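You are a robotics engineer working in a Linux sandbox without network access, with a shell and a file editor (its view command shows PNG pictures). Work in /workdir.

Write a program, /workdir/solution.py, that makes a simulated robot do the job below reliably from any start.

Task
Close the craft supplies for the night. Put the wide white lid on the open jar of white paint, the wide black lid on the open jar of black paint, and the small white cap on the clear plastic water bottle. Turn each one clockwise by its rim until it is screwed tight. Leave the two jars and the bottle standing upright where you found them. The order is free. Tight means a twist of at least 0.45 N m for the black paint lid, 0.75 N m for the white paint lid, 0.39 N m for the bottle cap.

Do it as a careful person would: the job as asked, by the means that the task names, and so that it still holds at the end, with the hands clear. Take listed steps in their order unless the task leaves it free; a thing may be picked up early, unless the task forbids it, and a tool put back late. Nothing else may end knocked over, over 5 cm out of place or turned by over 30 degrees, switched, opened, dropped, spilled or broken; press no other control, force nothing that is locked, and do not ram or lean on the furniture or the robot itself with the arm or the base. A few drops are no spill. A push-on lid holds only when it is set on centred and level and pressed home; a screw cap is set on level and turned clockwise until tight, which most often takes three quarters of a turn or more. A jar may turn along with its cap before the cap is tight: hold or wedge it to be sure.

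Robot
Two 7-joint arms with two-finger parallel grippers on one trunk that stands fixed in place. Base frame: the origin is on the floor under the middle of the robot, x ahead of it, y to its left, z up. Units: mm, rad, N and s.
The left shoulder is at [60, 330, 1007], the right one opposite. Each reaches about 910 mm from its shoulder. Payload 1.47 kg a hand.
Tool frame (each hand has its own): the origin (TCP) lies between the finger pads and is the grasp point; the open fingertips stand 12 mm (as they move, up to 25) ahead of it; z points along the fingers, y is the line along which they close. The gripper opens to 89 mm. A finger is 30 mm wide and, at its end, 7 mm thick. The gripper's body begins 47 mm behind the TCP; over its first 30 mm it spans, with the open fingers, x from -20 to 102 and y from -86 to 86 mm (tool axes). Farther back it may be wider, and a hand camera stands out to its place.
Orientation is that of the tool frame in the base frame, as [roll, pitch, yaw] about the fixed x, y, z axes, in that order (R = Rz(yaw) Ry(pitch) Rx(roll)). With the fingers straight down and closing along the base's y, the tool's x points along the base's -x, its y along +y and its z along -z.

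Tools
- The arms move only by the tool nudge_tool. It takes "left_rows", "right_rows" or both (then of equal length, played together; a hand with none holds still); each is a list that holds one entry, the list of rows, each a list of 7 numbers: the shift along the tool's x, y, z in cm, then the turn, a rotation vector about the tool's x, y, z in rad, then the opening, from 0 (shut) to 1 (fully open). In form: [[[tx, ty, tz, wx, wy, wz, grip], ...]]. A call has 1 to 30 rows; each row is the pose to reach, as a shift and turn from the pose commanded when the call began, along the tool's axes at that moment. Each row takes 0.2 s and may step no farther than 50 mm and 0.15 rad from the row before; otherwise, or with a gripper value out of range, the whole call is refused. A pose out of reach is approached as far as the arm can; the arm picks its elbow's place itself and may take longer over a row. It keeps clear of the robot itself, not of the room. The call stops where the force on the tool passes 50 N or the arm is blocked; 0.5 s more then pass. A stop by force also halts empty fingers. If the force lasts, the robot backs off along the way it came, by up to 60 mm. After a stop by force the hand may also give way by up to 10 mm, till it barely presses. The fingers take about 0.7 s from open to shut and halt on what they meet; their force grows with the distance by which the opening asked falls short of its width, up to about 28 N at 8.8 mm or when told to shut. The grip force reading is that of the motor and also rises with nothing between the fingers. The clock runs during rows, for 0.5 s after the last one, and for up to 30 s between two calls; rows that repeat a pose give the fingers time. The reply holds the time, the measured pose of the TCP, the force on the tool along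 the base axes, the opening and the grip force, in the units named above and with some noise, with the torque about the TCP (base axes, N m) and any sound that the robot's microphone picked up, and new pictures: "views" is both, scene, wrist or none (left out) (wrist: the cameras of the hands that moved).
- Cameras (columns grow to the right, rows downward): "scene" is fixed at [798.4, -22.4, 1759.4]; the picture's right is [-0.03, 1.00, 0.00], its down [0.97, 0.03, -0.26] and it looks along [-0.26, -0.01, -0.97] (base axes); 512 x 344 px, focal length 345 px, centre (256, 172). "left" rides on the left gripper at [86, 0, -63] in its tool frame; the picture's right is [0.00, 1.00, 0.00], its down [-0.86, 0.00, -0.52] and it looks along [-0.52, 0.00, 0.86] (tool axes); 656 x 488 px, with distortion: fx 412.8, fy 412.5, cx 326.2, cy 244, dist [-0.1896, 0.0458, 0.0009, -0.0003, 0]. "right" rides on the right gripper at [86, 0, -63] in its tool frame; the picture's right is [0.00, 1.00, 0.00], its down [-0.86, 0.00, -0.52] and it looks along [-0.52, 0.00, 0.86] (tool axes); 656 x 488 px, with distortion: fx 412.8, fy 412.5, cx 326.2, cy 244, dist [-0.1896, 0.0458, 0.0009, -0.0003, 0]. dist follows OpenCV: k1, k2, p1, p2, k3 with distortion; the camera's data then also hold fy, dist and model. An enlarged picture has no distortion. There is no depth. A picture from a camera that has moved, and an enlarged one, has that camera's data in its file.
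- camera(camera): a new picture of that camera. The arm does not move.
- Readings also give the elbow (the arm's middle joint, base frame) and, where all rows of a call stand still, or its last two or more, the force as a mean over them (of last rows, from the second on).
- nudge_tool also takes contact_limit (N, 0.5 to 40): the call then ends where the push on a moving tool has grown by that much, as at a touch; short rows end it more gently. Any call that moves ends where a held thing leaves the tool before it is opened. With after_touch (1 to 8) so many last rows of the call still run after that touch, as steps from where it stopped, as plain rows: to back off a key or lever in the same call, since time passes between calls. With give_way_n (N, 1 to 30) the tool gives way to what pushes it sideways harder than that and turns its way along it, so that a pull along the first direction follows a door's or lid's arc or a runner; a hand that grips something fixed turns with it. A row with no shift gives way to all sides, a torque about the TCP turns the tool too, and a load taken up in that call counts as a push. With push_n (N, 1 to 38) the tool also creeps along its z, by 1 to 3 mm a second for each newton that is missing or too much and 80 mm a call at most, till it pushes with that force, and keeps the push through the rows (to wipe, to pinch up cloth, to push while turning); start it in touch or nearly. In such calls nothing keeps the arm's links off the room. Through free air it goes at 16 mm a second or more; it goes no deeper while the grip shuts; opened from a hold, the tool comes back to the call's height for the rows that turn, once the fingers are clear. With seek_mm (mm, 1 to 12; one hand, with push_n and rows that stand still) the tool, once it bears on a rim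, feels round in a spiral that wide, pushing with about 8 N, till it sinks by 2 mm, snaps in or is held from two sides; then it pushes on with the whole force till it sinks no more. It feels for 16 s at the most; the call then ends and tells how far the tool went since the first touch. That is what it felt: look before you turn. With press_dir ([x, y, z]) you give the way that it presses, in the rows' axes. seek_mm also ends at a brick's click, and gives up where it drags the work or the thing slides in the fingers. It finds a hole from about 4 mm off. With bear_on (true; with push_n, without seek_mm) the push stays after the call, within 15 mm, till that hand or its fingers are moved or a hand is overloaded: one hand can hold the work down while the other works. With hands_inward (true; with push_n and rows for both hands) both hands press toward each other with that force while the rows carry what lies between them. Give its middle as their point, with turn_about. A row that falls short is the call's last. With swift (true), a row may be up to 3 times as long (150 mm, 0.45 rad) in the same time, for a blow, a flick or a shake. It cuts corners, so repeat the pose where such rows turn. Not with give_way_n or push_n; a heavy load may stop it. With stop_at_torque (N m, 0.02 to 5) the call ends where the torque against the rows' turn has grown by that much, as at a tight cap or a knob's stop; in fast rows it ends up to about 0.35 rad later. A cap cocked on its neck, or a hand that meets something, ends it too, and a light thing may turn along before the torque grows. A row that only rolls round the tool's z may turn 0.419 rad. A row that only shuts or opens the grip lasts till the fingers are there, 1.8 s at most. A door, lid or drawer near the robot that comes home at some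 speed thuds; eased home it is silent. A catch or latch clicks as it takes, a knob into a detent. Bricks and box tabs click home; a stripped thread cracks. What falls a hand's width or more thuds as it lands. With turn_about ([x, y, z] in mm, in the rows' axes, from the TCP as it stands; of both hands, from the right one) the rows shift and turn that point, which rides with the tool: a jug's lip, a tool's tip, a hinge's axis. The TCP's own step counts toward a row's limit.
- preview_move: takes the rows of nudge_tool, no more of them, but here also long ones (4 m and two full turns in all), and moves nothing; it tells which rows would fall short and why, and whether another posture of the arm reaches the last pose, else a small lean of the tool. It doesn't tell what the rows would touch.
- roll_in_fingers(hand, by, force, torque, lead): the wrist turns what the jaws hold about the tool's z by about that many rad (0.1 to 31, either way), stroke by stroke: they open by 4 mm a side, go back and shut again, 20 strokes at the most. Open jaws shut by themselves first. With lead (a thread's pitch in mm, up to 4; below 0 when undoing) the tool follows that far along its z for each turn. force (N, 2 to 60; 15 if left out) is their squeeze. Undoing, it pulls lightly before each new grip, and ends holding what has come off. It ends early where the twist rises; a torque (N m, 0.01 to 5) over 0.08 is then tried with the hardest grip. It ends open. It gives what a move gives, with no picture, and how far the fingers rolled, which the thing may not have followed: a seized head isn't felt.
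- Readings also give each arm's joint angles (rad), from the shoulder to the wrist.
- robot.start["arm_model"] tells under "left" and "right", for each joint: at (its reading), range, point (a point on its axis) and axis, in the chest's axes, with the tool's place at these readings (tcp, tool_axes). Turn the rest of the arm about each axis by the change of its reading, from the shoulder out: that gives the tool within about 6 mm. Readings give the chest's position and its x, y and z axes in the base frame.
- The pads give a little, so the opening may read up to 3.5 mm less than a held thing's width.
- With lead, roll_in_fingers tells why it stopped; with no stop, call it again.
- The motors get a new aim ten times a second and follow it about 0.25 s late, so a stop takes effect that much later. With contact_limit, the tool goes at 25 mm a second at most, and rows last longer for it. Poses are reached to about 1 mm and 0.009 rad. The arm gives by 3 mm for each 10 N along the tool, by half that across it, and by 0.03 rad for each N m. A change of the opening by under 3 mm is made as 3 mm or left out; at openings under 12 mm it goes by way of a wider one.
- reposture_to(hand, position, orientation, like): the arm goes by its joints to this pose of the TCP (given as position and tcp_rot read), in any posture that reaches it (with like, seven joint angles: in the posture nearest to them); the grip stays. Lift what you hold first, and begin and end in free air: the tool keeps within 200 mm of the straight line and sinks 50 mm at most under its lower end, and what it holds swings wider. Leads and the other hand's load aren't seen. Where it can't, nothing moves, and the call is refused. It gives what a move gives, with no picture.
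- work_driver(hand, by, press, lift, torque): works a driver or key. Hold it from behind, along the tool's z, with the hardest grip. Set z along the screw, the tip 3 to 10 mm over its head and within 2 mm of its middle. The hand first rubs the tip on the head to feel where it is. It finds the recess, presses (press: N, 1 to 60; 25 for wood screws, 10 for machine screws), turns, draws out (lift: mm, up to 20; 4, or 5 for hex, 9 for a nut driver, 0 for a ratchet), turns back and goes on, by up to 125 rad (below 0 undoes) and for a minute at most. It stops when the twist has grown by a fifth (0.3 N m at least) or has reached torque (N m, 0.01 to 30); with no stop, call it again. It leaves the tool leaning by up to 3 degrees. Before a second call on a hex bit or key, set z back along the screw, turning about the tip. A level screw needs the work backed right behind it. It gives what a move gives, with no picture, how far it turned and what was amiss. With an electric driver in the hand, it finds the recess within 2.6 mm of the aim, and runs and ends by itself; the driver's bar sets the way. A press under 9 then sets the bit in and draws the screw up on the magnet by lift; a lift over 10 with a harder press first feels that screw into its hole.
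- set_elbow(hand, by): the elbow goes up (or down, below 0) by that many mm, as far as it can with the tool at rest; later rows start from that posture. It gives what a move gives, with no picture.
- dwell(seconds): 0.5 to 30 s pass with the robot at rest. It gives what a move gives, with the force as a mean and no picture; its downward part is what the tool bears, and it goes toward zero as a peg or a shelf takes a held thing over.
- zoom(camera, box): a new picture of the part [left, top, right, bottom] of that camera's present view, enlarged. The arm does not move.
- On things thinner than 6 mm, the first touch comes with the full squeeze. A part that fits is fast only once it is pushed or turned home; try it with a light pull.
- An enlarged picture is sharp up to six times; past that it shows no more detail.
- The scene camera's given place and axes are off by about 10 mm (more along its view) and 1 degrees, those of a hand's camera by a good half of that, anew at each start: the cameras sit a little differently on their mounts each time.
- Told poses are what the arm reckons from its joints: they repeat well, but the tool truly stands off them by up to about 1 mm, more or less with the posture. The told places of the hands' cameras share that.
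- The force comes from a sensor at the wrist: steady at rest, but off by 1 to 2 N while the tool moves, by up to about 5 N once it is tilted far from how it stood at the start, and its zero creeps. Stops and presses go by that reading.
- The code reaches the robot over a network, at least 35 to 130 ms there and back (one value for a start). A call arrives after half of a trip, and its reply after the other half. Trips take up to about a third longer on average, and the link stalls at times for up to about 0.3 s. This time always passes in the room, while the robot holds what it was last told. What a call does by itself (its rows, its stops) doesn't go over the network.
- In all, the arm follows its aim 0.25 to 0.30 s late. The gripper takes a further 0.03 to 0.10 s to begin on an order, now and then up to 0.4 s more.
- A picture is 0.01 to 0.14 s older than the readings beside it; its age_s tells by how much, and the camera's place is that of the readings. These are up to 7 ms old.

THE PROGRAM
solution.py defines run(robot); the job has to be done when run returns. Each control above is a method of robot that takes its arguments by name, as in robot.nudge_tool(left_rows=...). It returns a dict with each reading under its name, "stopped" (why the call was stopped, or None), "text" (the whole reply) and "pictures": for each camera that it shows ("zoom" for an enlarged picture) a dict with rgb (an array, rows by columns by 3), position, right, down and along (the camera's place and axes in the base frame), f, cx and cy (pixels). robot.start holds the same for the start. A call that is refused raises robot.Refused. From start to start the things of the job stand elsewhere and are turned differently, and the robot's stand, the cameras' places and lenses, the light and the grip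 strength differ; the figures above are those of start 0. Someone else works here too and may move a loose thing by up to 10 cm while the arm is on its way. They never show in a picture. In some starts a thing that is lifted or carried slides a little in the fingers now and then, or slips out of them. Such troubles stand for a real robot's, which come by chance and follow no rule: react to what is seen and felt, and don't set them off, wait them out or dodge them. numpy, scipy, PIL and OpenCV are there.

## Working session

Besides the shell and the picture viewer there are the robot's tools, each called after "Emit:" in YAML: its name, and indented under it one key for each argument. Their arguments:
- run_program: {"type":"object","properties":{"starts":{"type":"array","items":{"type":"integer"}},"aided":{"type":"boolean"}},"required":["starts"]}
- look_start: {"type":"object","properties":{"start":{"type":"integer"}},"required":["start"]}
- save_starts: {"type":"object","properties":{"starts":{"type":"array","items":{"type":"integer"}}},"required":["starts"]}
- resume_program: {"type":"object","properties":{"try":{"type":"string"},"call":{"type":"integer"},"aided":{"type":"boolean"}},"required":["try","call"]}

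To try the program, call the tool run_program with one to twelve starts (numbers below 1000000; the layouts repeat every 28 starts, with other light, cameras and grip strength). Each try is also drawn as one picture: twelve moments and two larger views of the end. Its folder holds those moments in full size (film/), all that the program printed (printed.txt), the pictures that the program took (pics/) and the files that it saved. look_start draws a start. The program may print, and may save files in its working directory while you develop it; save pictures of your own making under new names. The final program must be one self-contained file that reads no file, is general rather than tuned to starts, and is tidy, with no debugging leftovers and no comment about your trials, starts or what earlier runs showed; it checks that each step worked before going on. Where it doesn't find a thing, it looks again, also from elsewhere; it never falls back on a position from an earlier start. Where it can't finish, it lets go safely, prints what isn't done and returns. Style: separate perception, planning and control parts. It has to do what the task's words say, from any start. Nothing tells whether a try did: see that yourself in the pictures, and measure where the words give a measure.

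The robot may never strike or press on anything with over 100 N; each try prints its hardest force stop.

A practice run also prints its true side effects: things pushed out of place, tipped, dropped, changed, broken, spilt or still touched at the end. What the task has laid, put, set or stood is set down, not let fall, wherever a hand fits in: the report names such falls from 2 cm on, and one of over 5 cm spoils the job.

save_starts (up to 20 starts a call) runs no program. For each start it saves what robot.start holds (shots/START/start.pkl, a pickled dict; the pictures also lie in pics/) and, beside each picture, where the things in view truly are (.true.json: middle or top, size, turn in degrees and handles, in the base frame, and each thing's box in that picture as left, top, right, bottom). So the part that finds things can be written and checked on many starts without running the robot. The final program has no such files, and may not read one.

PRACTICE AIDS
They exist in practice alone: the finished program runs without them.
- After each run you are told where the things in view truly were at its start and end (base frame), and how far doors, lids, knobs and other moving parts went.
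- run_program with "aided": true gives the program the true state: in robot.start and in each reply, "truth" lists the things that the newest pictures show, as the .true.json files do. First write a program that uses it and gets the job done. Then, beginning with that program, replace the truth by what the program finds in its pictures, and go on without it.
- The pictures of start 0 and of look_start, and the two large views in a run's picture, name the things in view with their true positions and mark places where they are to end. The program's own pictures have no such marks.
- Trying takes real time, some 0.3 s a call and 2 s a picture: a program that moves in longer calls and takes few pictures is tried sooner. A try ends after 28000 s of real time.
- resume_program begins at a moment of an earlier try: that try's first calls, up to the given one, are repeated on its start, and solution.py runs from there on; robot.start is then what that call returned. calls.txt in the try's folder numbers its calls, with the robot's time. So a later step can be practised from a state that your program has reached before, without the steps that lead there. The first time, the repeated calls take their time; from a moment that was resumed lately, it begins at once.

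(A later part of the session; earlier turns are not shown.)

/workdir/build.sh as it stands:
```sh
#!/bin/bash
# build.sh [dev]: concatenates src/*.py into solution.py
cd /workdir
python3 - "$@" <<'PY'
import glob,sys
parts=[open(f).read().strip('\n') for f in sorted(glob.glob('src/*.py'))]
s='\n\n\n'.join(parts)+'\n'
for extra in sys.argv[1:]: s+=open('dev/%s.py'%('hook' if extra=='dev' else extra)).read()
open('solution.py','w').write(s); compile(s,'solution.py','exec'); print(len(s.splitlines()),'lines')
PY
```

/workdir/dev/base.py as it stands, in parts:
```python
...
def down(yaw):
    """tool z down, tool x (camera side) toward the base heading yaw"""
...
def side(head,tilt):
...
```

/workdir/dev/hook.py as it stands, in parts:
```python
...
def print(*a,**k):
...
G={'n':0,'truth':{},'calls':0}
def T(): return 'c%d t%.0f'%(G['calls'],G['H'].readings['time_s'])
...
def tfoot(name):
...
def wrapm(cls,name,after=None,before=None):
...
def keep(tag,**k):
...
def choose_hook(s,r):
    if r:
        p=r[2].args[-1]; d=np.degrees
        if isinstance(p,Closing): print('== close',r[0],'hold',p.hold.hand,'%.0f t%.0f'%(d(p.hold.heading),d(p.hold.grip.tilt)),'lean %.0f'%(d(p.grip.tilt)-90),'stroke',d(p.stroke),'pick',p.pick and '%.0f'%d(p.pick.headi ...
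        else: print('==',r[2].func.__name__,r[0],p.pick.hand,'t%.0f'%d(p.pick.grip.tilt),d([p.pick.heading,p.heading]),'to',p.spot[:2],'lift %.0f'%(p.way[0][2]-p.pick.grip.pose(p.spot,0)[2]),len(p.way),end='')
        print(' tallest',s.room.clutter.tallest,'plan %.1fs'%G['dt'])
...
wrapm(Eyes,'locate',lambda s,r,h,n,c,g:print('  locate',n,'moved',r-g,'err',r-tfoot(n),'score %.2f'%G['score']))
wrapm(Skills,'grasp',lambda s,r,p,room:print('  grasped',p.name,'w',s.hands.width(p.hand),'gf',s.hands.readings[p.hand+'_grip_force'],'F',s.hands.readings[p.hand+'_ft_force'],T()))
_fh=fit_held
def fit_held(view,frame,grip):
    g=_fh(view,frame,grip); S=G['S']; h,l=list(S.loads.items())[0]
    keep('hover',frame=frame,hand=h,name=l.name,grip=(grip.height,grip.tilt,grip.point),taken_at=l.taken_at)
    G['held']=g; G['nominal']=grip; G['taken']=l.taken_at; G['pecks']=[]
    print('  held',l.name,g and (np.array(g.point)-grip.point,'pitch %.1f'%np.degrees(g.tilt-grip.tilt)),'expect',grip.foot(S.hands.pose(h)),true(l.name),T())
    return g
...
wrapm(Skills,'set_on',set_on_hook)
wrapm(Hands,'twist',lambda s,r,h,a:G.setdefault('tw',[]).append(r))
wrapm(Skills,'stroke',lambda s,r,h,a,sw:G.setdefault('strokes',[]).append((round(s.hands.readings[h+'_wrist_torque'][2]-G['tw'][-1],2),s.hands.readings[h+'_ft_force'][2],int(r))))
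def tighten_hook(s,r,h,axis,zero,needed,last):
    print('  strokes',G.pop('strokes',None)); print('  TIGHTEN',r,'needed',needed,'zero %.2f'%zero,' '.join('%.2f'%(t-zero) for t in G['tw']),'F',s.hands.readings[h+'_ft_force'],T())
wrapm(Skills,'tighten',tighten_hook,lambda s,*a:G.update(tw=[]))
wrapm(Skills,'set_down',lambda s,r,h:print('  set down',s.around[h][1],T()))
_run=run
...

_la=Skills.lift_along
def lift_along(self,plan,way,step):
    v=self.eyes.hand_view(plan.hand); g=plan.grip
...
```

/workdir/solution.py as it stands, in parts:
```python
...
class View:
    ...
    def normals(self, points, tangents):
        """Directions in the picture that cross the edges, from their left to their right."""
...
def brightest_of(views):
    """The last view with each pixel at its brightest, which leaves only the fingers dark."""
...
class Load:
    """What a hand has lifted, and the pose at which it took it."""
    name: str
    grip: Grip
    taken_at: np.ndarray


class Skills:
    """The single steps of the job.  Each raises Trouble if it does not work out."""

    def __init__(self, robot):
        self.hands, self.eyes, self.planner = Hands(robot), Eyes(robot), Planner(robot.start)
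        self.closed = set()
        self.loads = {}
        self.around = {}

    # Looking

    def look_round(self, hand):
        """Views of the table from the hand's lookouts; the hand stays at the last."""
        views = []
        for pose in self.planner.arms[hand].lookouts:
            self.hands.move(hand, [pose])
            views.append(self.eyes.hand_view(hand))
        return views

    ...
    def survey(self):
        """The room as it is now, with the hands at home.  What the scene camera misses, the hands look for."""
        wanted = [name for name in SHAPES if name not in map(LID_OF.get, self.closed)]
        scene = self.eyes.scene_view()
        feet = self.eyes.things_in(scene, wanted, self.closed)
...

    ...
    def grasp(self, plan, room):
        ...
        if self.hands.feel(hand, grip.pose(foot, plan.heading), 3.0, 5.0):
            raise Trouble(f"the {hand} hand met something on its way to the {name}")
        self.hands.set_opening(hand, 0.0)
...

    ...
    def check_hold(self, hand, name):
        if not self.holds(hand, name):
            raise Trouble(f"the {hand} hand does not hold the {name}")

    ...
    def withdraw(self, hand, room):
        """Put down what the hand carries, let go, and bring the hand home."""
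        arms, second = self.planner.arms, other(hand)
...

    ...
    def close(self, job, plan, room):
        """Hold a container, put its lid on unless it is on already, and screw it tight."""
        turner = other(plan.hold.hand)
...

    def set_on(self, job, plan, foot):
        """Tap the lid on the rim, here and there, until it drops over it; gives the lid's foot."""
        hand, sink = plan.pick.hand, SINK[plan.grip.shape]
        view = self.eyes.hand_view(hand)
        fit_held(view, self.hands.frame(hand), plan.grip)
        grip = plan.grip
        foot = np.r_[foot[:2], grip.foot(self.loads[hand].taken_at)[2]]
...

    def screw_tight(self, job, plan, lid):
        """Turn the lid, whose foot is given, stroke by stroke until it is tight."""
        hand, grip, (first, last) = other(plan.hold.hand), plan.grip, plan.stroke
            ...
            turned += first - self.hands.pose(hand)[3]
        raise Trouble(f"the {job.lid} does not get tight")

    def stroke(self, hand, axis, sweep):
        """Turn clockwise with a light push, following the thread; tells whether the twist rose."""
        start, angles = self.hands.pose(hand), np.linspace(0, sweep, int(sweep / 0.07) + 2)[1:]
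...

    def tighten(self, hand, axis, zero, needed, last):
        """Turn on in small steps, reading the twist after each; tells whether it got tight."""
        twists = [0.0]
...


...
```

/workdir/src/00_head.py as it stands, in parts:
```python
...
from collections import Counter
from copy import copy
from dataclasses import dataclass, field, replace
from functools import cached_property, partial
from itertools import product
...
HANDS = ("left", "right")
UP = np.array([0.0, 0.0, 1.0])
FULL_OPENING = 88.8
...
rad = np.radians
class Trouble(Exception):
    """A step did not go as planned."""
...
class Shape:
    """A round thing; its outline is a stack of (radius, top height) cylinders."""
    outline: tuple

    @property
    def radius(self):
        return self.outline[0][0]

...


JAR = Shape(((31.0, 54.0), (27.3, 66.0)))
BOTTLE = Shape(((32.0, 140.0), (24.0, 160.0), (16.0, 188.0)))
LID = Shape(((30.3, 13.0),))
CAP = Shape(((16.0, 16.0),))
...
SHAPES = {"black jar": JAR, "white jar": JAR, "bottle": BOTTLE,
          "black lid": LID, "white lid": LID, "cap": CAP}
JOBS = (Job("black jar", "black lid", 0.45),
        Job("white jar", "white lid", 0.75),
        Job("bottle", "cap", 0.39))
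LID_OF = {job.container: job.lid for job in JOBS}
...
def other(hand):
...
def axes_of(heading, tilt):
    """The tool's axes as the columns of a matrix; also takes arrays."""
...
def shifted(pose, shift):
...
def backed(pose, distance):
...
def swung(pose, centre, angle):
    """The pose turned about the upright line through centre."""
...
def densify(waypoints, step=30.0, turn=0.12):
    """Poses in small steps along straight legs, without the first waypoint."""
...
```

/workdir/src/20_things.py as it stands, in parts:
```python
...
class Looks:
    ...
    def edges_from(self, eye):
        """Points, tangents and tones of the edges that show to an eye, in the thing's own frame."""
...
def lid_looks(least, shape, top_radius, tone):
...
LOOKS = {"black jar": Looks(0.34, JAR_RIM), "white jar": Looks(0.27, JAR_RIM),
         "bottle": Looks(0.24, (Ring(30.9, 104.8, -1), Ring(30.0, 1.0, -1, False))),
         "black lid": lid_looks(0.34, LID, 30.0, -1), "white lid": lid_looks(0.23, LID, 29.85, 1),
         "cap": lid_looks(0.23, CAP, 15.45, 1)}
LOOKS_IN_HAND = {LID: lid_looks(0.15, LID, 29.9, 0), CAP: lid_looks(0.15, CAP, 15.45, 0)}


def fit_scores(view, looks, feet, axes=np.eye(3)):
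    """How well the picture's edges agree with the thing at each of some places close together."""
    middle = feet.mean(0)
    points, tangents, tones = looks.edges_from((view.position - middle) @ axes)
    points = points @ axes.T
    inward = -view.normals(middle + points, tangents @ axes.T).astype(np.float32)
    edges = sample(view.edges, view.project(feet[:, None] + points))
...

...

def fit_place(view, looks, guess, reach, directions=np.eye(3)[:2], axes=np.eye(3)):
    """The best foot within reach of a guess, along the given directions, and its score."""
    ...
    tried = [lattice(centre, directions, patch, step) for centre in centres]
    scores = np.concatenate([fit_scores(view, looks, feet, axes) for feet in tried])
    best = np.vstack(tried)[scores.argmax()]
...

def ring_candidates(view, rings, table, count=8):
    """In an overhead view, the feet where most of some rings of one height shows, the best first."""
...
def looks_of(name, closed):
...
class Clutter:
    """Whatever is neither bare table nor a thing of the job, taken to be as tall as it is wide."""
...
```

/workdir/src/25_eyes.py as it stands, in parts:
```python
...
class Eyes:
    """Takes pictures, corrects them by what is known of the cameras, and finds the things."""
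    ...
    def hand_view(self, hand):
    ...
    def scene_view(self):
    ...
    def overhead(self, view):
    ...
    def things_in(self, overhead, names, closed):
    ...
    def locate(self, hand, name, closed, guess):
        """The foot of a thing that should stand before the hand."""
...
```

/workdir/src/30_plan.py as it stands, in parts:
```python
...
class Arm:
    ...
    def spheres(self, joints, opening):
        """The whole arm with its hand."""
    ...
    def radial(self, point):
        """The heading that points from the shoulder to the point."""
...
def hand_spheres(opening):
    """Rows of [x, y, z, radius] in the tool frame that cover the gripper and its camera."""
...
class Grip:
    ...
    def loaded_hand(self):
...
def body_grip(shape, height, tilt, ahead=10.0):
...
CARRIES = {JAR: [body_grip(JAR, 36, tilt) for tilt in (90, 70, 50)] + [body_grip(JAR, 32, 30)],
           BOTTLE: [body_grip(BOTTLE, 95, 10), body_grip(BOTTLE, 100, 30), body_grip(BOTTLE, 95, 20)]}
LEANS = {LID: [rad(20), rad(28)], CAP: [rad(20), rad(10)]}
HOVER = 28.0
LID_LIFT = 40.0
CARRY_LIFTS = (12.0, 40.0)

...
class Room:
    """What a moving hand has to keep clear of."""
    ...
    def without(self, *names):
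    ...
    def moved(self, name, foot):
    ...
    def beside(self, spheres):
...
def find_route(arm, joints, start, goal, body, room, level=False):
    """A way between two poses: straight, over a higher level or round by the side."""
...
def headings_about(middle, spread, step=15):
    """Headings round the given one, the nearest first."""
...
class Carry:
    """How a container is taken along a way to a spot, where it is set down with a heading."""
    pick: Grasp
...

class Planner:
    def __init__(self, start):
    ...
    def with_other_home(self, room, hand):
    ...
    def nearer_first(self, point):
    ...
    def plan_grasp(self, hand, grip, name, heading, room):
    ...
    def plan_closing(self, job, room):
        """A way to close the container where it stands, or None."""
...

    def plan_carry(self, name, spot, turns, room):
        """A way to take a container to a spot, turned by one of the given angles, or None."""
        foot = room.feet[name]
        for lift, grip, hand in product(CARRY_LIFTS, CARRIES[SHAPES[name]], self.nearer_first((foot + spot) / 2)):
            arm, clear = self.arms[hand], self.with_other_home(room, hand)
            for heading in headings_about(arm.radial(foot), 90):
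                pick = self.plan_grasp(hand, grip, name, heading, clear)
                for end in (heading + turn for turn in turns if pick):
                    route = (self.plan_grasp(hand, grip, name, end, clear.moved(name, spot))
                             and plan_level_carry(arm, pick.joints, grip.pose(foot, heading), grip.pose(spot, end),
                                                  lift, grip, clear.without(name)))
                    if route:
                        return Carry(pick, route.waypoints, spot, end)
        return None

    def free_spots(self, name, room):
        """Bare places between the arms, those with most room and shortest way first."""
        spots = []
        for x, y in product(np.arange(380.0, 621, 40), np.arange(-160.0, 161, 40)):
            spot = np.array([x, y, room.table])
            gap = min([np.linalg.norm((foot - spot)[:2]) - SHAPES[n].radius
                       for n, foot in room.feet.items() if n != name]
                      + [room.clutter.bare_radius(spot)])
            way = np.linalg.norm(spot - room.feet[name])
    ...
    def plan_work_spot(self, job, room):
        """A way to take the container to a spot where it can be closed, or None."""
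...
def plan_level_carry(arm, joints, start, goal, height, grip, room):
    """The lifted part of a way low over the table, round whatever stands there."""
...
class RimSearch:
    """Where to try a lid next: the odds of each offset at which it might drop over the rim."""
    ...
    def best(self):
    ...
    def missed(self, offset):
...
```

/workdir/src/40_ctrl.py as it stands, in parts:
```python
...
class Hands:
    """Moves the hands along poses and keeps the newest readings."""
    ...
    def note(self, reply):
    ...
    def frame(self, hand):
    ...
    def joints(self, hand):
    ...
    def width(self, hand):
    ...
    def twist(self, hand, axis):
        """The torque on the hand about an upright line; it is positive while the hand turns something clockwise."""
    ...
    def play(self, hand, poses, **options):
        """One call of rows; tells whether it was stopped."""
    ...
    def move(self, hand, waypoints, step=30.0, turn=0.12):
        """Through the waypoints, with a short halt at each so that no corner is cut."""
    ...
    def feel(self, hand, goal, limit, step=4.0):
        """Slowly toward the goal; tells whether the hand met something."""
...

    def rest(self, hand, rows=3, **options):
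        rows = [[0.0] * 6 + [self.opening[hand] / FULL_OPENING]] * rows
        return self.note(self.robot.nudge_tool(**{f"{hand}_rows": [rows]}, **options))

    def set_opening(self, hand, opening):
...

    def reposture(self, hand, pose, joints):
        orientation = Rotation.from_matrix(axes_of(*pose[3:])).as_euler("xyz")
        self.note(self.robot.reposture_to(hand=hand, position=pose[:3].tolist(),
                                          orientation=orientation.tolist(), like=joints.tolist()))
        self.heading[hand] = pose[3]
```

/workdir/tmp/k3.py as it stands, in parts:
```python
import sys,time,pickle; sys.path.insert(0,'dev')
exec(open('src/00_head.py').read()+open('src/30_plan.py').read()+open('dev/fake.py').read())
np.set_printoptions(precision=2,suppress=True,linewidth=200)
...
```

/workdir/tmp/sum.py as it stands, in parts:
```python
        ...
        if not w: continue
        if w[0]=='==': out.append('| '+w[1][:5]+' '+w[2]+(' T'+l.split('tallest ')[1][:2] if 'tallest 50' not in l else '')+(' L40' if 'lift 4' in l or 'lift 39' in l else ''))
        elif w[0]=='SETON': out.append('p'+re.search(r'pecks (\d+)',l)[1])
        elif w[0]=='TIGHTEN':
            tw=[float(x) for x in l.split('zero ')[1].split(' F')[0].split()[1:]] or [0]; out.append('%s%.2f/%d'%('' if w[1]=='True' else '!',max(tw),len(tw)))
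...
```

```bash
cd /workdir && cp -r src tmp/src_ctx3 && python3 - <<'EOF'
import re
def sub(f,a,b,n=1):
    s=open(f).read(); assert s.count(a)>=1,(f,a); open(f,'w').write(s.replace(a,b) if n==0 else s.replace(a,b,n))
def cut(f,a,b,new=''):
    s=open(f).read(); i=s.index(a); j=s.index(b,i) if b else len(s); open(f,'w').write(s[:i]+new+s[j:])

# shapes
sub('src/00_head.py','''    outline: tuple

    @property
    def radius''','''    outline: tuple
    weight: float = 0.0

    @property
    def radius''')
sub('src/00_head.py','JAR = Shape(((31.0, 54.0), (27.3, 66.0)))','JAR = Shape(((31.0, 54.0), (27.3, 66.0)), weight=1.3)')
sub('src/00_head.py','(16.0, 188.0)))','(16.0, 188.0)), weight=3.2)')

# things
cut('src/20_things.py','def fit_held(','def ring_candidates(')
sub('src/20_things.py','LOOKS_IN_HAND = {LID: lid_looks(0.15, LID, 29.9, 0), CAP: lid_looks(0.15, CAP, 15.45, 0)}\n','')
sub('src/20_things.py','def fit_scores(view, looks, feet, axes=np.eye(3)):','def fit_scores(view, looks, feet):')
sub('src/20_things.py','''looks.edges_from((view.position - middle) @ axes)
    points = points @ axes.T
    inward = -view.normals(middle + points, tangents @ axes.T).astype(np.float32)''','''looks.edges_from(view.position - middle)
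    inward = -view.normals(middle + points, tangents).astype(np.float32)''')
sub('src/20_things.py',', directions=np.eye(3)[:2], axes=np.eye(3)):',', directions=np.eye(3)[:2]):')
sub('src/20_things.py','fit_scores(view, looks, feet, axes)','fit_scores(view, looks, feet)',0)

# eyes
open('src/25_eyes.py','a').write('''
    def look_again(self, hand, name, foot):
        """A better foot for an open container that another hand has located."""
        return (foot + fit_place(self.hand_view(hand), LOOKS[name], foot, 4.0)[0]) / 2

    def sag(self, hand, name, closed, foot):
        """How far below the given foot a container hangs that is held from the side."""
        view, looks = self.hand_view(hand), looks_of(name, closed)
        return max(np.arange(0.0, 42.0, 4.0), key=lambda drop: fit_place(view, looks, foot - drop * UP, 2.0)[1])
''')

# plan
sub('src/30_plan.py','[body_grip(BOTTLE, 95, 10), body_grip(BOTTLE, 100, 30), body_grip(BOTTLE, 95, 20)]','[body_grip(BOTTLE, 95, tilt) for tilt in (10, 20)]')
sub('src/30_plan.py','CARRY_LIFTS = (12.0, 40.0)','CARRY_LIFTS = (12.0, 24.0, 40.0)')
cut('src/30_plan.py','    def plan_carry(','    def free_spots(','''    def plan_carry(self, name, spot, turns, room):
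        """A way to take a container to a spot, turned by one of the given angles, or None."""
        foot, turns = room.feet[name], tuple(turns)

        @cache
        def grasp(hand, grip, heading, at_spot):
            clear = self.with_other_home(room.moved(name, spot if at_spot else foot), hand)
            return self.plan_grasp(hand, grip, name, heading, clear)

        for lift, grip, hand in product(CARRY_LIFTS, CARRIES[SHAPES[name]], self.nearer_first((foot + spot) / 2)):
            arm = self.arms[hand]
            outward = np.linalg.norm(spot - arm.shoulder) > np.linalg.norm(foot - arm.shoulder)
            for far, turn in product(headings_about(arm.radial(spot if outward else foot), 90), turns):
                first, last = (far - turn, far) if outward else (far, far + turn)
                if grasp(hand, grip, far, outward) and grasp(hand, grip, first, False) and grasp(hand, grip, last, True):
                    pick = grasp(hand, grip, first, False)
                    route = plan_level_carry(arm, pick.joints, grip.pose(foot, first), grip.pose(spot, last),
                                             lift, grip, self.with_other_home(room, hand).without(name))
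                    if route:
                        return Carry(pick, route.waypoints)
        return None

''')
cut('src/30_plan.py','''    """How a container is taken along a way to a spot''','class Planner:','''    """How a container is taken, and the way along which it is carried once lifted."""
    pick: Grasp
    way: list


''')
sub('src/30_plan.py','foot, turns = room.feet[name], tuple(turns)','foot = room.feet[name]')
sub('src/00_head.py','from functools import cached_property, partial','from functools import cache, cached_property, partial')

# ctrl
sub('src/40_ctrl.py','''    def rest(self, hand, rows=3, **options):
        rows = [[0.0] * 6 + [self.opening[hand] / FULL_OPENING]] * rows
        return self.note(self.robot.nudge_tool(**{f"{hand}_rows": [rows]}, **options))
''','''    def rest(self, hand):
        rows = [[0.0] * 6 + [self.opening[hand] / FULL_OPENING]] * 3
        return self.note(self.robot.nudge_tool(**{f"{hand}_rows": [rows]}))

    def weigh(self, hand):
        """The downward force on the hand at rest."""
        return -float(self.rest(hand)[f"{hand}_ft_force"][2])
''')
cut('src/40_ctrl.py','    def reposture(',None,'''    def reposture(self, hand, pose, joints):
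        """To a pose by the joints.  Where the robot finds no way, it may find one with the elbow raised."""
        orientation = Rotation.from_matrix(axes_of(*pose[3:])).as_euler("xyz")
        for _ in range(6):
            try:
                self.note(self.robot.reposture_to(hand=hand, position=pose[:3].tolist(),
                                                  orientation=orientation.tolist(), like=joints.tolist()))
            except self.robot.Refused:
                self.note(self.robot.set_elbow(hand=hand, by=60.0))
            else:
                self.heading[hand] = pose[3]
                return
        raise Trouble(f"the {hand} arm finds no way to its resting posture")
''')
EOF
cat > src/50_skills.py <<'EOF'
# =============================================================================
# Control: the single steps
# =============================================================================

SINK = {LID: 6.0, CAP: 9.3}
THREAD_LEAD = 3.5
CARRY_LEG = 30.0


@dataclass
class Load:
    """What a hand has lifted, and the pose at which it took it."""
    name: str
    grip: Grip
    taken_at: np.ndarray


class Skills:
    """The single steps of the job.  Each raises Trouble if it does not work out.

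    closed holds the containers that have their lids on, and loose the feet of those
    whose lids are not tight yet.  For each hand, loads tells what it has lifted, and
    around the grip and the foot of a standing thing that is between its fingers.
    """

    def __init__(self, robot):
        self.hands, self.eyes, self.planner = Hands(robot), Eyes(robot), Planner(robot.start)
        self.closed, self.loose = set(), {}
        self.loads, self.around = {}, {}

    # Looking

    def look_round(self, hand):
        """Views of the table from the hand's lookouts; the hand stays at the last."""
        views = []
        for pose in self.planner.arms[hand].lookouts:
            self.hands.move(hand, [pose])
            views.append(self.eyes.hand_view(hand))
        return views

    def calibrate(self):
        views, finger_shots = {}, {}
        for hand in HANDS:
            views[hand] = self.look_round(hand)
            wide = brightest_of(views[hand]), self.hands.frame(hand), self.hands.width(hand)
            self.hands.set_opening(hand, 36.0)
            finger_shots[hand] = [wide, (self.eyes.hand_view(hand), self.hands.frame(hand), self.hands.width(hand))]
            self.park(hand)
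        self.eyes.calibrate(views, finger_shots)

    def survey(self):
        """The room as it is now, with the hands at home.  What the scene camera misses, the hands look for."""
        scene = self.eyes.scene_view()
        for name, foot in list(self.loose.items()):
            fallen = self.eyes.things_in(scene, [LID_OF[name]], ()).values()
            if any(np.linalg.norm((lid - foot)[:2]) > 50.0 for lid in fallen):
                self.closed.remove(name)
                del self.loose[name]
        wanted = [name for name in SHAPES if name not in map(LID_OF.get, self.closed)]
        feet = self.eyes.things_in(scene, wanted, self.closed)
        for hand in HANDS:
            if len(feet) < len(wanted):
                for view in self.look_round(hand):
                    feet = {**self.eyes.things_in(self.eyes.overhead(view), wanted, self.closed), **feet}
                self.park(hand)
        return Room(self.eyes.table, feet, Clutter(scene, self.eyes.overviews, self.eyes.table, feet))

    # Taking and leaving

    def reach(self, plan, room):
        """Bring the open fingers round a thing, looking for it twice on the way; gives its foot."""
        hand, name, grip = plan.hand, plan.name, plan.grip
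        self.hands.opening[hand] = grip.opening
        self.hands.move(hand, plan.way)
        foot = self.eyes.locate(hand, name, self.closed, room.feet[name])
        self.around[hand] = grip, foot
        self.hands.move(hand, [backed(grip.pose(foot, plan.heading), grip.standoff - 35.0)], 12.0)
        foot = self.eyes.locate(hand, name, self.closed, foot)
        self.enclose(hand, name, grip, foot, plan.heading)
        return foot

    def enclose(self, hand, name, grip, foot, heading):
        self.around[hand] = grip, foot
        if self.hands.feel(hand, grip.pose(foot, heading), 3.0, 5.0):
            raise Trouble(f"the {hand} hand met something on its way to the {name}")

    def holds(self, hand, name):
        return abs(self.hands.width(hand) + 1.0 - 2 * SHAPES[name].radius) < 4.5

    def check_hold(self, hand, name):
        if not self.holds(hand, name):
            raise Trouble(f"the {hand} hand does not hold the {name}")

    def shut_on(self, hand, name):
        self.hands.set_opening(hand, 0.0)
        self.check_hold(hand, name)

    def take(self, plan, way):
        """Shut the fingers on a thing to lift it; gives the way, begun straight above the hand."""
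        self.shut_on(plan.hand, plan.name)
        start = self.hands.pose(plan.hand)
        self.loads[plan.hand] = Load(plan.name, plan.grip, start)
        del self.around[plan.hand]
        return [np.r_[start[:2], way[0][2], start[3:]], *way[1:]]

    def carry(self, plan):
        """Carry the container between the fingers in short legs, with a check after each, and set it down."""
        hand, name, grip = plan.pick.hand, plan.pick.name, plan.pick.grip
        tare = self.hands.weigh(hand)
        way = self.take(plan.pick, plan.way)
        try:
            for leg, pose in enumerate([way[0], *densify(way, CARRY_LEG, 0.15)]):
                self.hands.move(hand, [pose], 10.0, 0.05)
                borne = self.hands.weigh(hand) - tare > 0.45 * grip.shape.weight
                in_sight = leg == 0 and grip.tilt < rad(60)
                if not borne or in_sight and self.eyes.sag(hand, name, self.closed, grip.foot(pose)) > 14.0:
                    raise Trouble(f"the {name} slid down in the fingers")
        finally:
            self.set_down(hand)

    def set_down(self, hand):
        """Lower the load, if it is still in the fingers, until something bears it, and let go."""
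        load, pose = self.loads[hand], self.hands.pose(hand)
        if self.holds(hand, load.name):
            self.hands.feel(hand, np.r_[pose[:2], load.taken_at[2] - 10.0, pose[3:]], 3.0, 2.0)
        self.release(hand)

    def release(self, hand):
        grip = self.loads.pop(hand).grip
        self.around[hand] = grip, grip.foot(self.hands.pose(hand))
        self.hands.set_opening(hand, grip.opening)

    def put_back(self, hand, room):
        """Return a lid to where it was taken, if it is still in the fingers."""
        load = self.loads[hand]
        if self.holds(hand, load.name):
            raised, above = shifted(self.hands.pose(hand), HOVER * UP), shifted(load.taken_at, LID_LIFT * UP)
            route = find_route(self.planner.arms[hand], self.hands.joints(hand), raised, above,
                               load.grip.loaded_hand(), room.without(load.name))
            over = [raised, np.r_[above[:2], max(above[2], raised[2]), above[3:]]]
            self.hands.move(hand, route.waypoints if route else over, 20.0, 0.1)
        self.set_down(hand)

    def withdraw(self, hand, room):
        """Put down what the hand carries, let go, and bring the hand home."""
        arms, second = self.planner.arms, other(hand)
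        room = room.beside(arms[second].spheres(self.hands.joints(second), self.hands.width(second)))
        if hand in self.loads:
            self.put_back(hand, room)
        if hand in self.around:
            grip, foot = self.around.pop(hand)
            self.hands.set_opening(hand, grip.opening)
            self.hands.move(hand, [backed(grip.pose(foot, self.hands.pose(hand)[3]), grip.standoff)], 10.0)
        pose, home = self.hands.pose(hand), arms[hand].home
        if np.linalg.norm((pose - home)[:3]) > 10.0:
            route = find_route(arms[hand], self.hands.joints(hand), pose, home,
                               hand_spheres(self.hands.width(hand)), room)
            self.hands.move(hand, route.waypoints[1:] if route else [np.r_[pose[:2], max(pose[2], home[2]), pose[3:]]])
            self.park(hand)

    def park(self, hand):
        arm = self.planner.arms[hand]
        self.hands.reposture(hand, arm.home, arm.home_joints)
        self.hands.set_opening(hand, FULL_OPENING)

    def let_go(self):
        """Set down any load right where it is, and open both hands."""
        for hand in HANDS:
            if hand in self.loads:
                self.set_down(hand)
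            self.hands.set_opening(hand, FULL_OPENING)

    # Closing

    def close(self, job, plan, room):
        """Hold a container, put its lid on unless it is on already, and screw it tight."""
        turner = other(plan.hold.hand)
        foot = self.reach(plan.hold, room)
        self.shut_on(plan.hold.hand, job.container)
        if plan.pick:
            self.reach(plan.pick, room)
            self.hands.move(turner, self.take(plan.pick, plan.way), 20.0, 0.1)
            lid = self.set_on(job, plan, self.eyes.look_again(turner, job.container, foot))
            self.closed.add(job.container)
            self.loose[job.container] = foot
        else:
            self.hands.opening[turner] = plan.grip.opening
            self.hands.move(turner, plan.way)
            seated = foot + (SHAPES[job.container].height - SINK[plan.grip.shape] - 1.0) * UP
            lid = self.eyes.locate(turner, job.lid, (), seated)
            self.enclose(turner, job.lid, plan.grip, lid, plan.stroke[0])
        self.screw_tight(job, plan, lid)
        del self.loose[job.container]

    def set_on(self, job, plan, foot):
        """Tap the lid on the rim, here and there, until it drops over it; gives the lid's foot.

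        Two taps well off the middle come first: they tell how high the rim is, and
        whether the lid still sits level in the fingers.
        """
        hand, grip, heading = plan.pick.hand, plan.grip, plan.stroke[0]
        rim = np.r_[foot[:2], grip.foot(self.loads[hand].taken_at)[2] + SHAPES[job.container].height]
        aside = 4.5 * np.array([np.cos(heading), np.sin(heading), 0.0])
        levels = [self.tap(hand, rim + side * aside, heading, 12.0)[2] for side in (1, -1)]
        rim[2], search = np.mean(levels), RimSearch()
        while np.ptp(levels) < 3.0 and len(levels) < 40:
            reached = self.tap(hand, rim + search.best(), heading, 4.0)
            if min(levels) - reached[2] > 0.6 * SINK[grip.shape]:
                self.release(hand)
                return reached
            levels.append(reached[2])
            search.missed(reached - rim)
        raise Trouble(f"the {job.lid} does not go on as it sits in the fingers")

    def tap(self, hand, spot, heading, gap):
        """Lower the held lid from a gap above a spot until it touches; gives its foot."""
        load, pose = self.loads[hand], self.hands.pose(hand)
        self.check_hold(hand, load.name)
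        above = load.grip.pose(spot + gap * UP, heading)
        self.hands.move(hand, [np.r_[pose[:2], max(pose[2], above[2]), pose[3:]], above], 12.0)
        if not self.hands.feel(hand, shifted(above, -(gap + 18.0) * UP), 3.0, 2.0):
            raise Trouble(f"the {load.name} finds no rim to rest on")
        return load.grip.foot(self.hands.pose(hand))

    def screw_tight(self, job, plan, lid):
        """Turn the lid, whose foot is given, stroke by stroke until it is tight."""
        hand, grip, (first, last) = other(plan.hold.hand), plan.grip, plan.stroke
        turned, snug = 0.0, False
        while turned < 3 * np.pi:
            foot = lid - THREAD_LEAD * min(turned / (2 * np.pi), 0.8) * UP
            self.around[hand] = grip, foot
            self.hands.set_opening(hand, 2 * grip.shape.radius + 12.0)
            back = densify([self.hands.pose(hand), grip.pose(foot, first)], turn=0.13)[:, 3]
            self.hands.play(hand, [grip.pose(foot, heading) for heading in [*back, first]])
            zero = self.hands.twist(hand, foot)
            self.shut_on(hand, job.lid)
            if snug and self.tighten(hand, foot, zero, job.twist, last):
                return
            snug = not snug and self.stroke(hand, foot, first - last)
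            turned += first - self.hands.pose(hand)[3]
        raise Trouble(f"the {job.lid} does not get tight")

    def stroke(self, hand, axis, sweep):
        """Turn clockwise with a light push, following the thread; tells whether the twist rose."""
        start, angles = self.hands.pose(hand), np.linspace(0, sweep, int(sweep / 0.07) + 2)[1:]
        return self.hands.play(hand, [shifted(swung(start, axis, -angle), -(0.5 + THREAD_LEAD * angle / (2 * np.pi)) * UP)
                                      for angle in angles], stop_at_torque=0.15)

    def tighten(self, hand, axis, zero, needed, last):
        """Turn on in small steps, reading the twist after each; tells whether it got tight."""
        twists = [0.0]
        while self.hands.pose(hand)[3] > last:
            self.hands.play(hand, [swung(self.hands.pose(hand), axis, -0.025)] * 3)
            twists.append(self.hands.twist(hand, axis) - zero)
            if min(twists[-2:]) > 1.15 * needed + 0.03 or sum(twist > 1.05 * needed for twist in twists) >= 8:
                return True
        return False
EOF
cat > src/60_job.py <<'EOF'
# =============================================================================
# The job
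# =============================================================================

class Work:
    """Looks, does the next step that can be done, clears the hands, and looks again.

    For each container that has been carried, places tells where it was found and
    turns how far it has been turned since.
    """
    PATIENCE = 10

    def __init__(self, robot):
        self.skills = Skills(robot)
        self.planner = self.skills.planner
        self.mishaps = Trouble, robot.Refused
        self.room = None
        self.tight, self.unseen = set(), set()
        self.places, self.turns = {}, Counter()
        self.failures = Counter()

    def do(self):
        for hand in HANDS:
            self.skills.park(hand)
        self.skills.calibrate()
        for _ in range(50):
            self.look()
            choice = self.choose()
            if choice is None:
                return
            name, first_out, step = choice
            try:
                step()
            except self.mishaps as mishap:
                print(f"Trying again, because {mishap}.")
                self.failures[name] += 1
            self.clear_hands(first_out)

    def look(self):
        """Survey the table.  A container that is not found again is still kept clear of."""
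        room = self.skills.survey()
        self.unseen = set(LID_OF) - set(room.feet)
        for name in self.unseen & set(self.room.feet if self.room else ()):
            room = room.moved(name, self.room.feet[name])
        self.room = room

    def clear_hands(self, first):
        for _ in range(3):
            try:
                for hand in (first, other(first)):
                    self.skills.withdraw(hand, self.room)
                return
            except self.mishaps as mishap:
                print(f"Trying again, because {mishap}.")
        raise Trouble("the hands cannot be taken home")

    def misplaced(self):
        return [name for name, place in self.places.items()
                if np.linalg.norm((self.room.feet[name] - place)[:2]) > 12.0 or abs(self.turns[name]) > rad(15)]

    def choose(self):
        """The container, the hand that has to leave it first, and the step; or None."""
        for self.room.clutter.tallest in reversed(Clutter.LEVELS):
            choice = next(self.possible_steps(), None)
            if choice:
                return choice
        return None

    def possible_steps(self):
        """The best first: finish what is begun, work in place before carrying, and the jars before the bottle."""
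        room, away = self.room, self.misplaced()
        jobs = [job for job in JOBS if job.container not in self.tight and job.container in room.feet
                and (job.lid in room.feet or job.container in self.skills.closed)
                and self.failures[job.container] < self.PATIENCE]
        for name in away:
            if name not in [job.container for job in jobs] and self.failures[name] < 2 * self.PATIENCE:
                plan = self.planner.plan_carry(name, self.places[name], rad([0, 10, -10]) - self.turns[name], room)
                if plan:
                    yield name, plan.pick.hand, partial(self.carry, plan)
        for group in ([job for job in jobs if job.container in away],
                      *([job for job in jobs if job.container not in away and SHAPES[job.container] == shape]
                        for shape in (JAR, BOTTLE))):
            for job in group:
                plan = self.planner.plan_closing(job, room)
                if plan:
                    yield job.container, other(plan.hold.hand), partial(self.close, job, plan)
            for job in group:
                plan = self.planner.plan_work_spot(job, room)
                if plan:
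                    yield job.container, plan.pick.hand, partial(self.carry, plan)

    def close(self, job, plan):
        try:
            self.skills.close(job, plan, self.room)
        finally:
            if job.container in self.skills.closed:
                self.room = self.room.without(job.lid)
        self.tight.add(job.container)

    def carry(self, plan):
        """Carry a container, and keep its first place and its turn in mind."""
        pick = plan.pick
        foot = self.skills.reach(pick, self.room)
        self.places.setdefault(pick.name, np.r_[foot[:2], self.room.table])
        try:
            self.skills.carry(plan)
        finally:
            pose = self.skills.hands.pose(pick.hand)
            self.turns[pick.name] += pose[3] - pick.heading
            self.room = self.room.moved(pick.name, np.r_[pick.grip.foot(pose)[:2], self.room.table])

    def left_undone(self):
        return ([f"the {job.lid} is not screwed tight" for job in JOBS if job.container not in self.tight]
                + [f"the {name} is not back in its place" for name in self.misplaced()]
                + [f"the {name} is not seen to stand upright" for name in sorted(self.unseen)])


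def run(robot):
    work = Work(robot)
    try:
        work.do()
    except work.mishaps as mishap:
        print(f"Giving up, because {mishap}.")
        with suppress(*work.mishaps):
            work.skills.let_go()
    undone = work.left_undone()
    print("Not done: " + "; ".join(undone) + "." if undone else "All three lids are screwed tight.")
EOF
sed -i 's/^from copy import copy/from contextlib import suppress\nfrom copy import copy/' src/00_head.py
python3 - <<'EOF'
f='/workdir/dev/hook.py'; s=open(f).read()
i=s.index("        else: print('==',r[2].func"); j=s.index("\n",i)
s=s[:i]+"        else: print('== carry',r[0],p.pick.hand,'t%.0f'%d(p.pick.grip.tilt),d([p.pick.heading,p.way[-1][3]]),'to',p.pick.grip.foot(p.way[-1])[:2],'lift %.0f'%(p.pick.grip.foot(p.way[0])[2]-s.room.table),len(p.way),end='')"+s[j:]
i=s.index("wrapm(Skills,'grasp'"); j=s.index("wrapm(Hands,'twist'")
s=s[:i]+'''wrapm(Skills,'reach',None,lambda s,*a:G.update(pecks=[],weights=[],turned=0))
def shut_hook(s,r,h,name):
    if G.get('lastshut')!=(name,len(G['pecks'])>0): print('  grasped',name,'w',s.hands.width(h),'gf',s.hands.readings[h+'_grip_force'],'F',s.hands.readings[h+'_ft_force'],T())
    G['lastshut']=(name,len(G['pecks'])>0)
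wrapm(Skills,'shut_on',shut_hook)
wrapm(Hands,'weigh',lambda s,r,h:G['weights'].append(r))
wrapm(Eyes,'sag',lambda s,r,h,n,c,f:print('  sag',r,'true %.0f'%(f-tfoot(n))[2]))
def again_hook(s,r,h,n,f):
    S=G['S']; l=S.loads[h]; keep('hover',frame=S.hands.frame(h),hand=h,name=l.name,grip=(l.grip.height,l.grip.tilt,l.grip.point),taken_at=l.taken_at)
    G['rim']=np.r_[r[:2],l.grip.foot(l.taken_at)[2]+SHAPES[n].height]; t=G['truth'].get(l.name)
    if t: print('  held',l.name,'slid',np.r_[t['centre'][:2],np.mean(t['foot_top_z'])-l.grip.shape.height/2]-l.grip.foot(S.hands.pose(h)),'tilt',t['tilt'],T())
wrapm(Eyes,'look_again',again_hook)
wrapm(Skills,'tap',lambda s,r,*a:G['pecks'].append(r-G['rim']))
_so=Skills.set_on
def set_on(s,job,plan,foot):
    try: return _so(s,job,plan,foot)
    finally: print('  SETON',job.lid,'pecks',len(G['pecks'])-2,'at',G['pecks'][-1][:2] if G['pecks'] else '','z',np.array([p[2] for p in G['pecks']]),T())
Skills.set_on=set_on
'''+s[j:]
i=s.index("wrapm(Skills,'set_down'"); j=s.index("\n",i)
s=s[:i]+"wrapm(Skills,'set_down',lambda s,r,h:print('  set down',s.around[h][1],'weights',np.array(G['weights'][1:])-G['weights'][:1],T()))"+s[j:]
s=s[:s.index("\n_la=Skills.lift_along")]
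s=s.replace("wrapm(Skills,'stroke',lambda s,r,h,a,sw:G.setdefault('strokes',[]).append((round(s.hands.readings[h+'_wrist_torque'][2]-G['tw'][-1],2),s.hands.readings[h+'_ft_force'][2],int(r))))",
"""def stroke_hook(s,r,h,a,sw):
    G['turned']+=np.degrees(G['h0']-s.hands.pose(h)[3]); G.setdefault('strokes',[]).append((round(s.hands.readings[h+'_wrist_torque'][2]-G['tw'][-1],2),s.hands.readings[h+'_ft_force'][2],int(r)))
wrapm(Skills,'stroke',stroke_hook,lambda s,h,*a:G.update(h0=s.hands.pose(h)[3]))""")
s=s.replace("print('  strokes',G.pop('strokes',None));","print('  strokes turned %.0f'%G['turned'],G.pop('strokes',None));")
open(f,'w').write(s)
f='/workdir/tmp/sum.py'; s=open(f).read()
s=s.replace("""(' L40' if 'lift 4' in l or 'lift 39' in l else '')""","""(' L'+l.split('lift ')[1][:2] if 'lift' in l and 'lift 12' not in l else '')+(' %.0fs'%float(l.split('plan ')[1][:-1]) if float(l.split('plan ')[1][:-1])>10 else '')""").replace("pecks (\\d+)","pecks (-?\\d+)")
s=s.replace("        elif w[0]=='TIGHTEN':","        elif w[0]=='strokes': out.append(w[2]+'d')\n        elif w[0]=='TIGHTEN':")
open(f,'w').write(s)
EOF
./build.sh dev; python3 -m pyflakes solution.py 2>/dev/null | head
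```

```text
1686 lines
```

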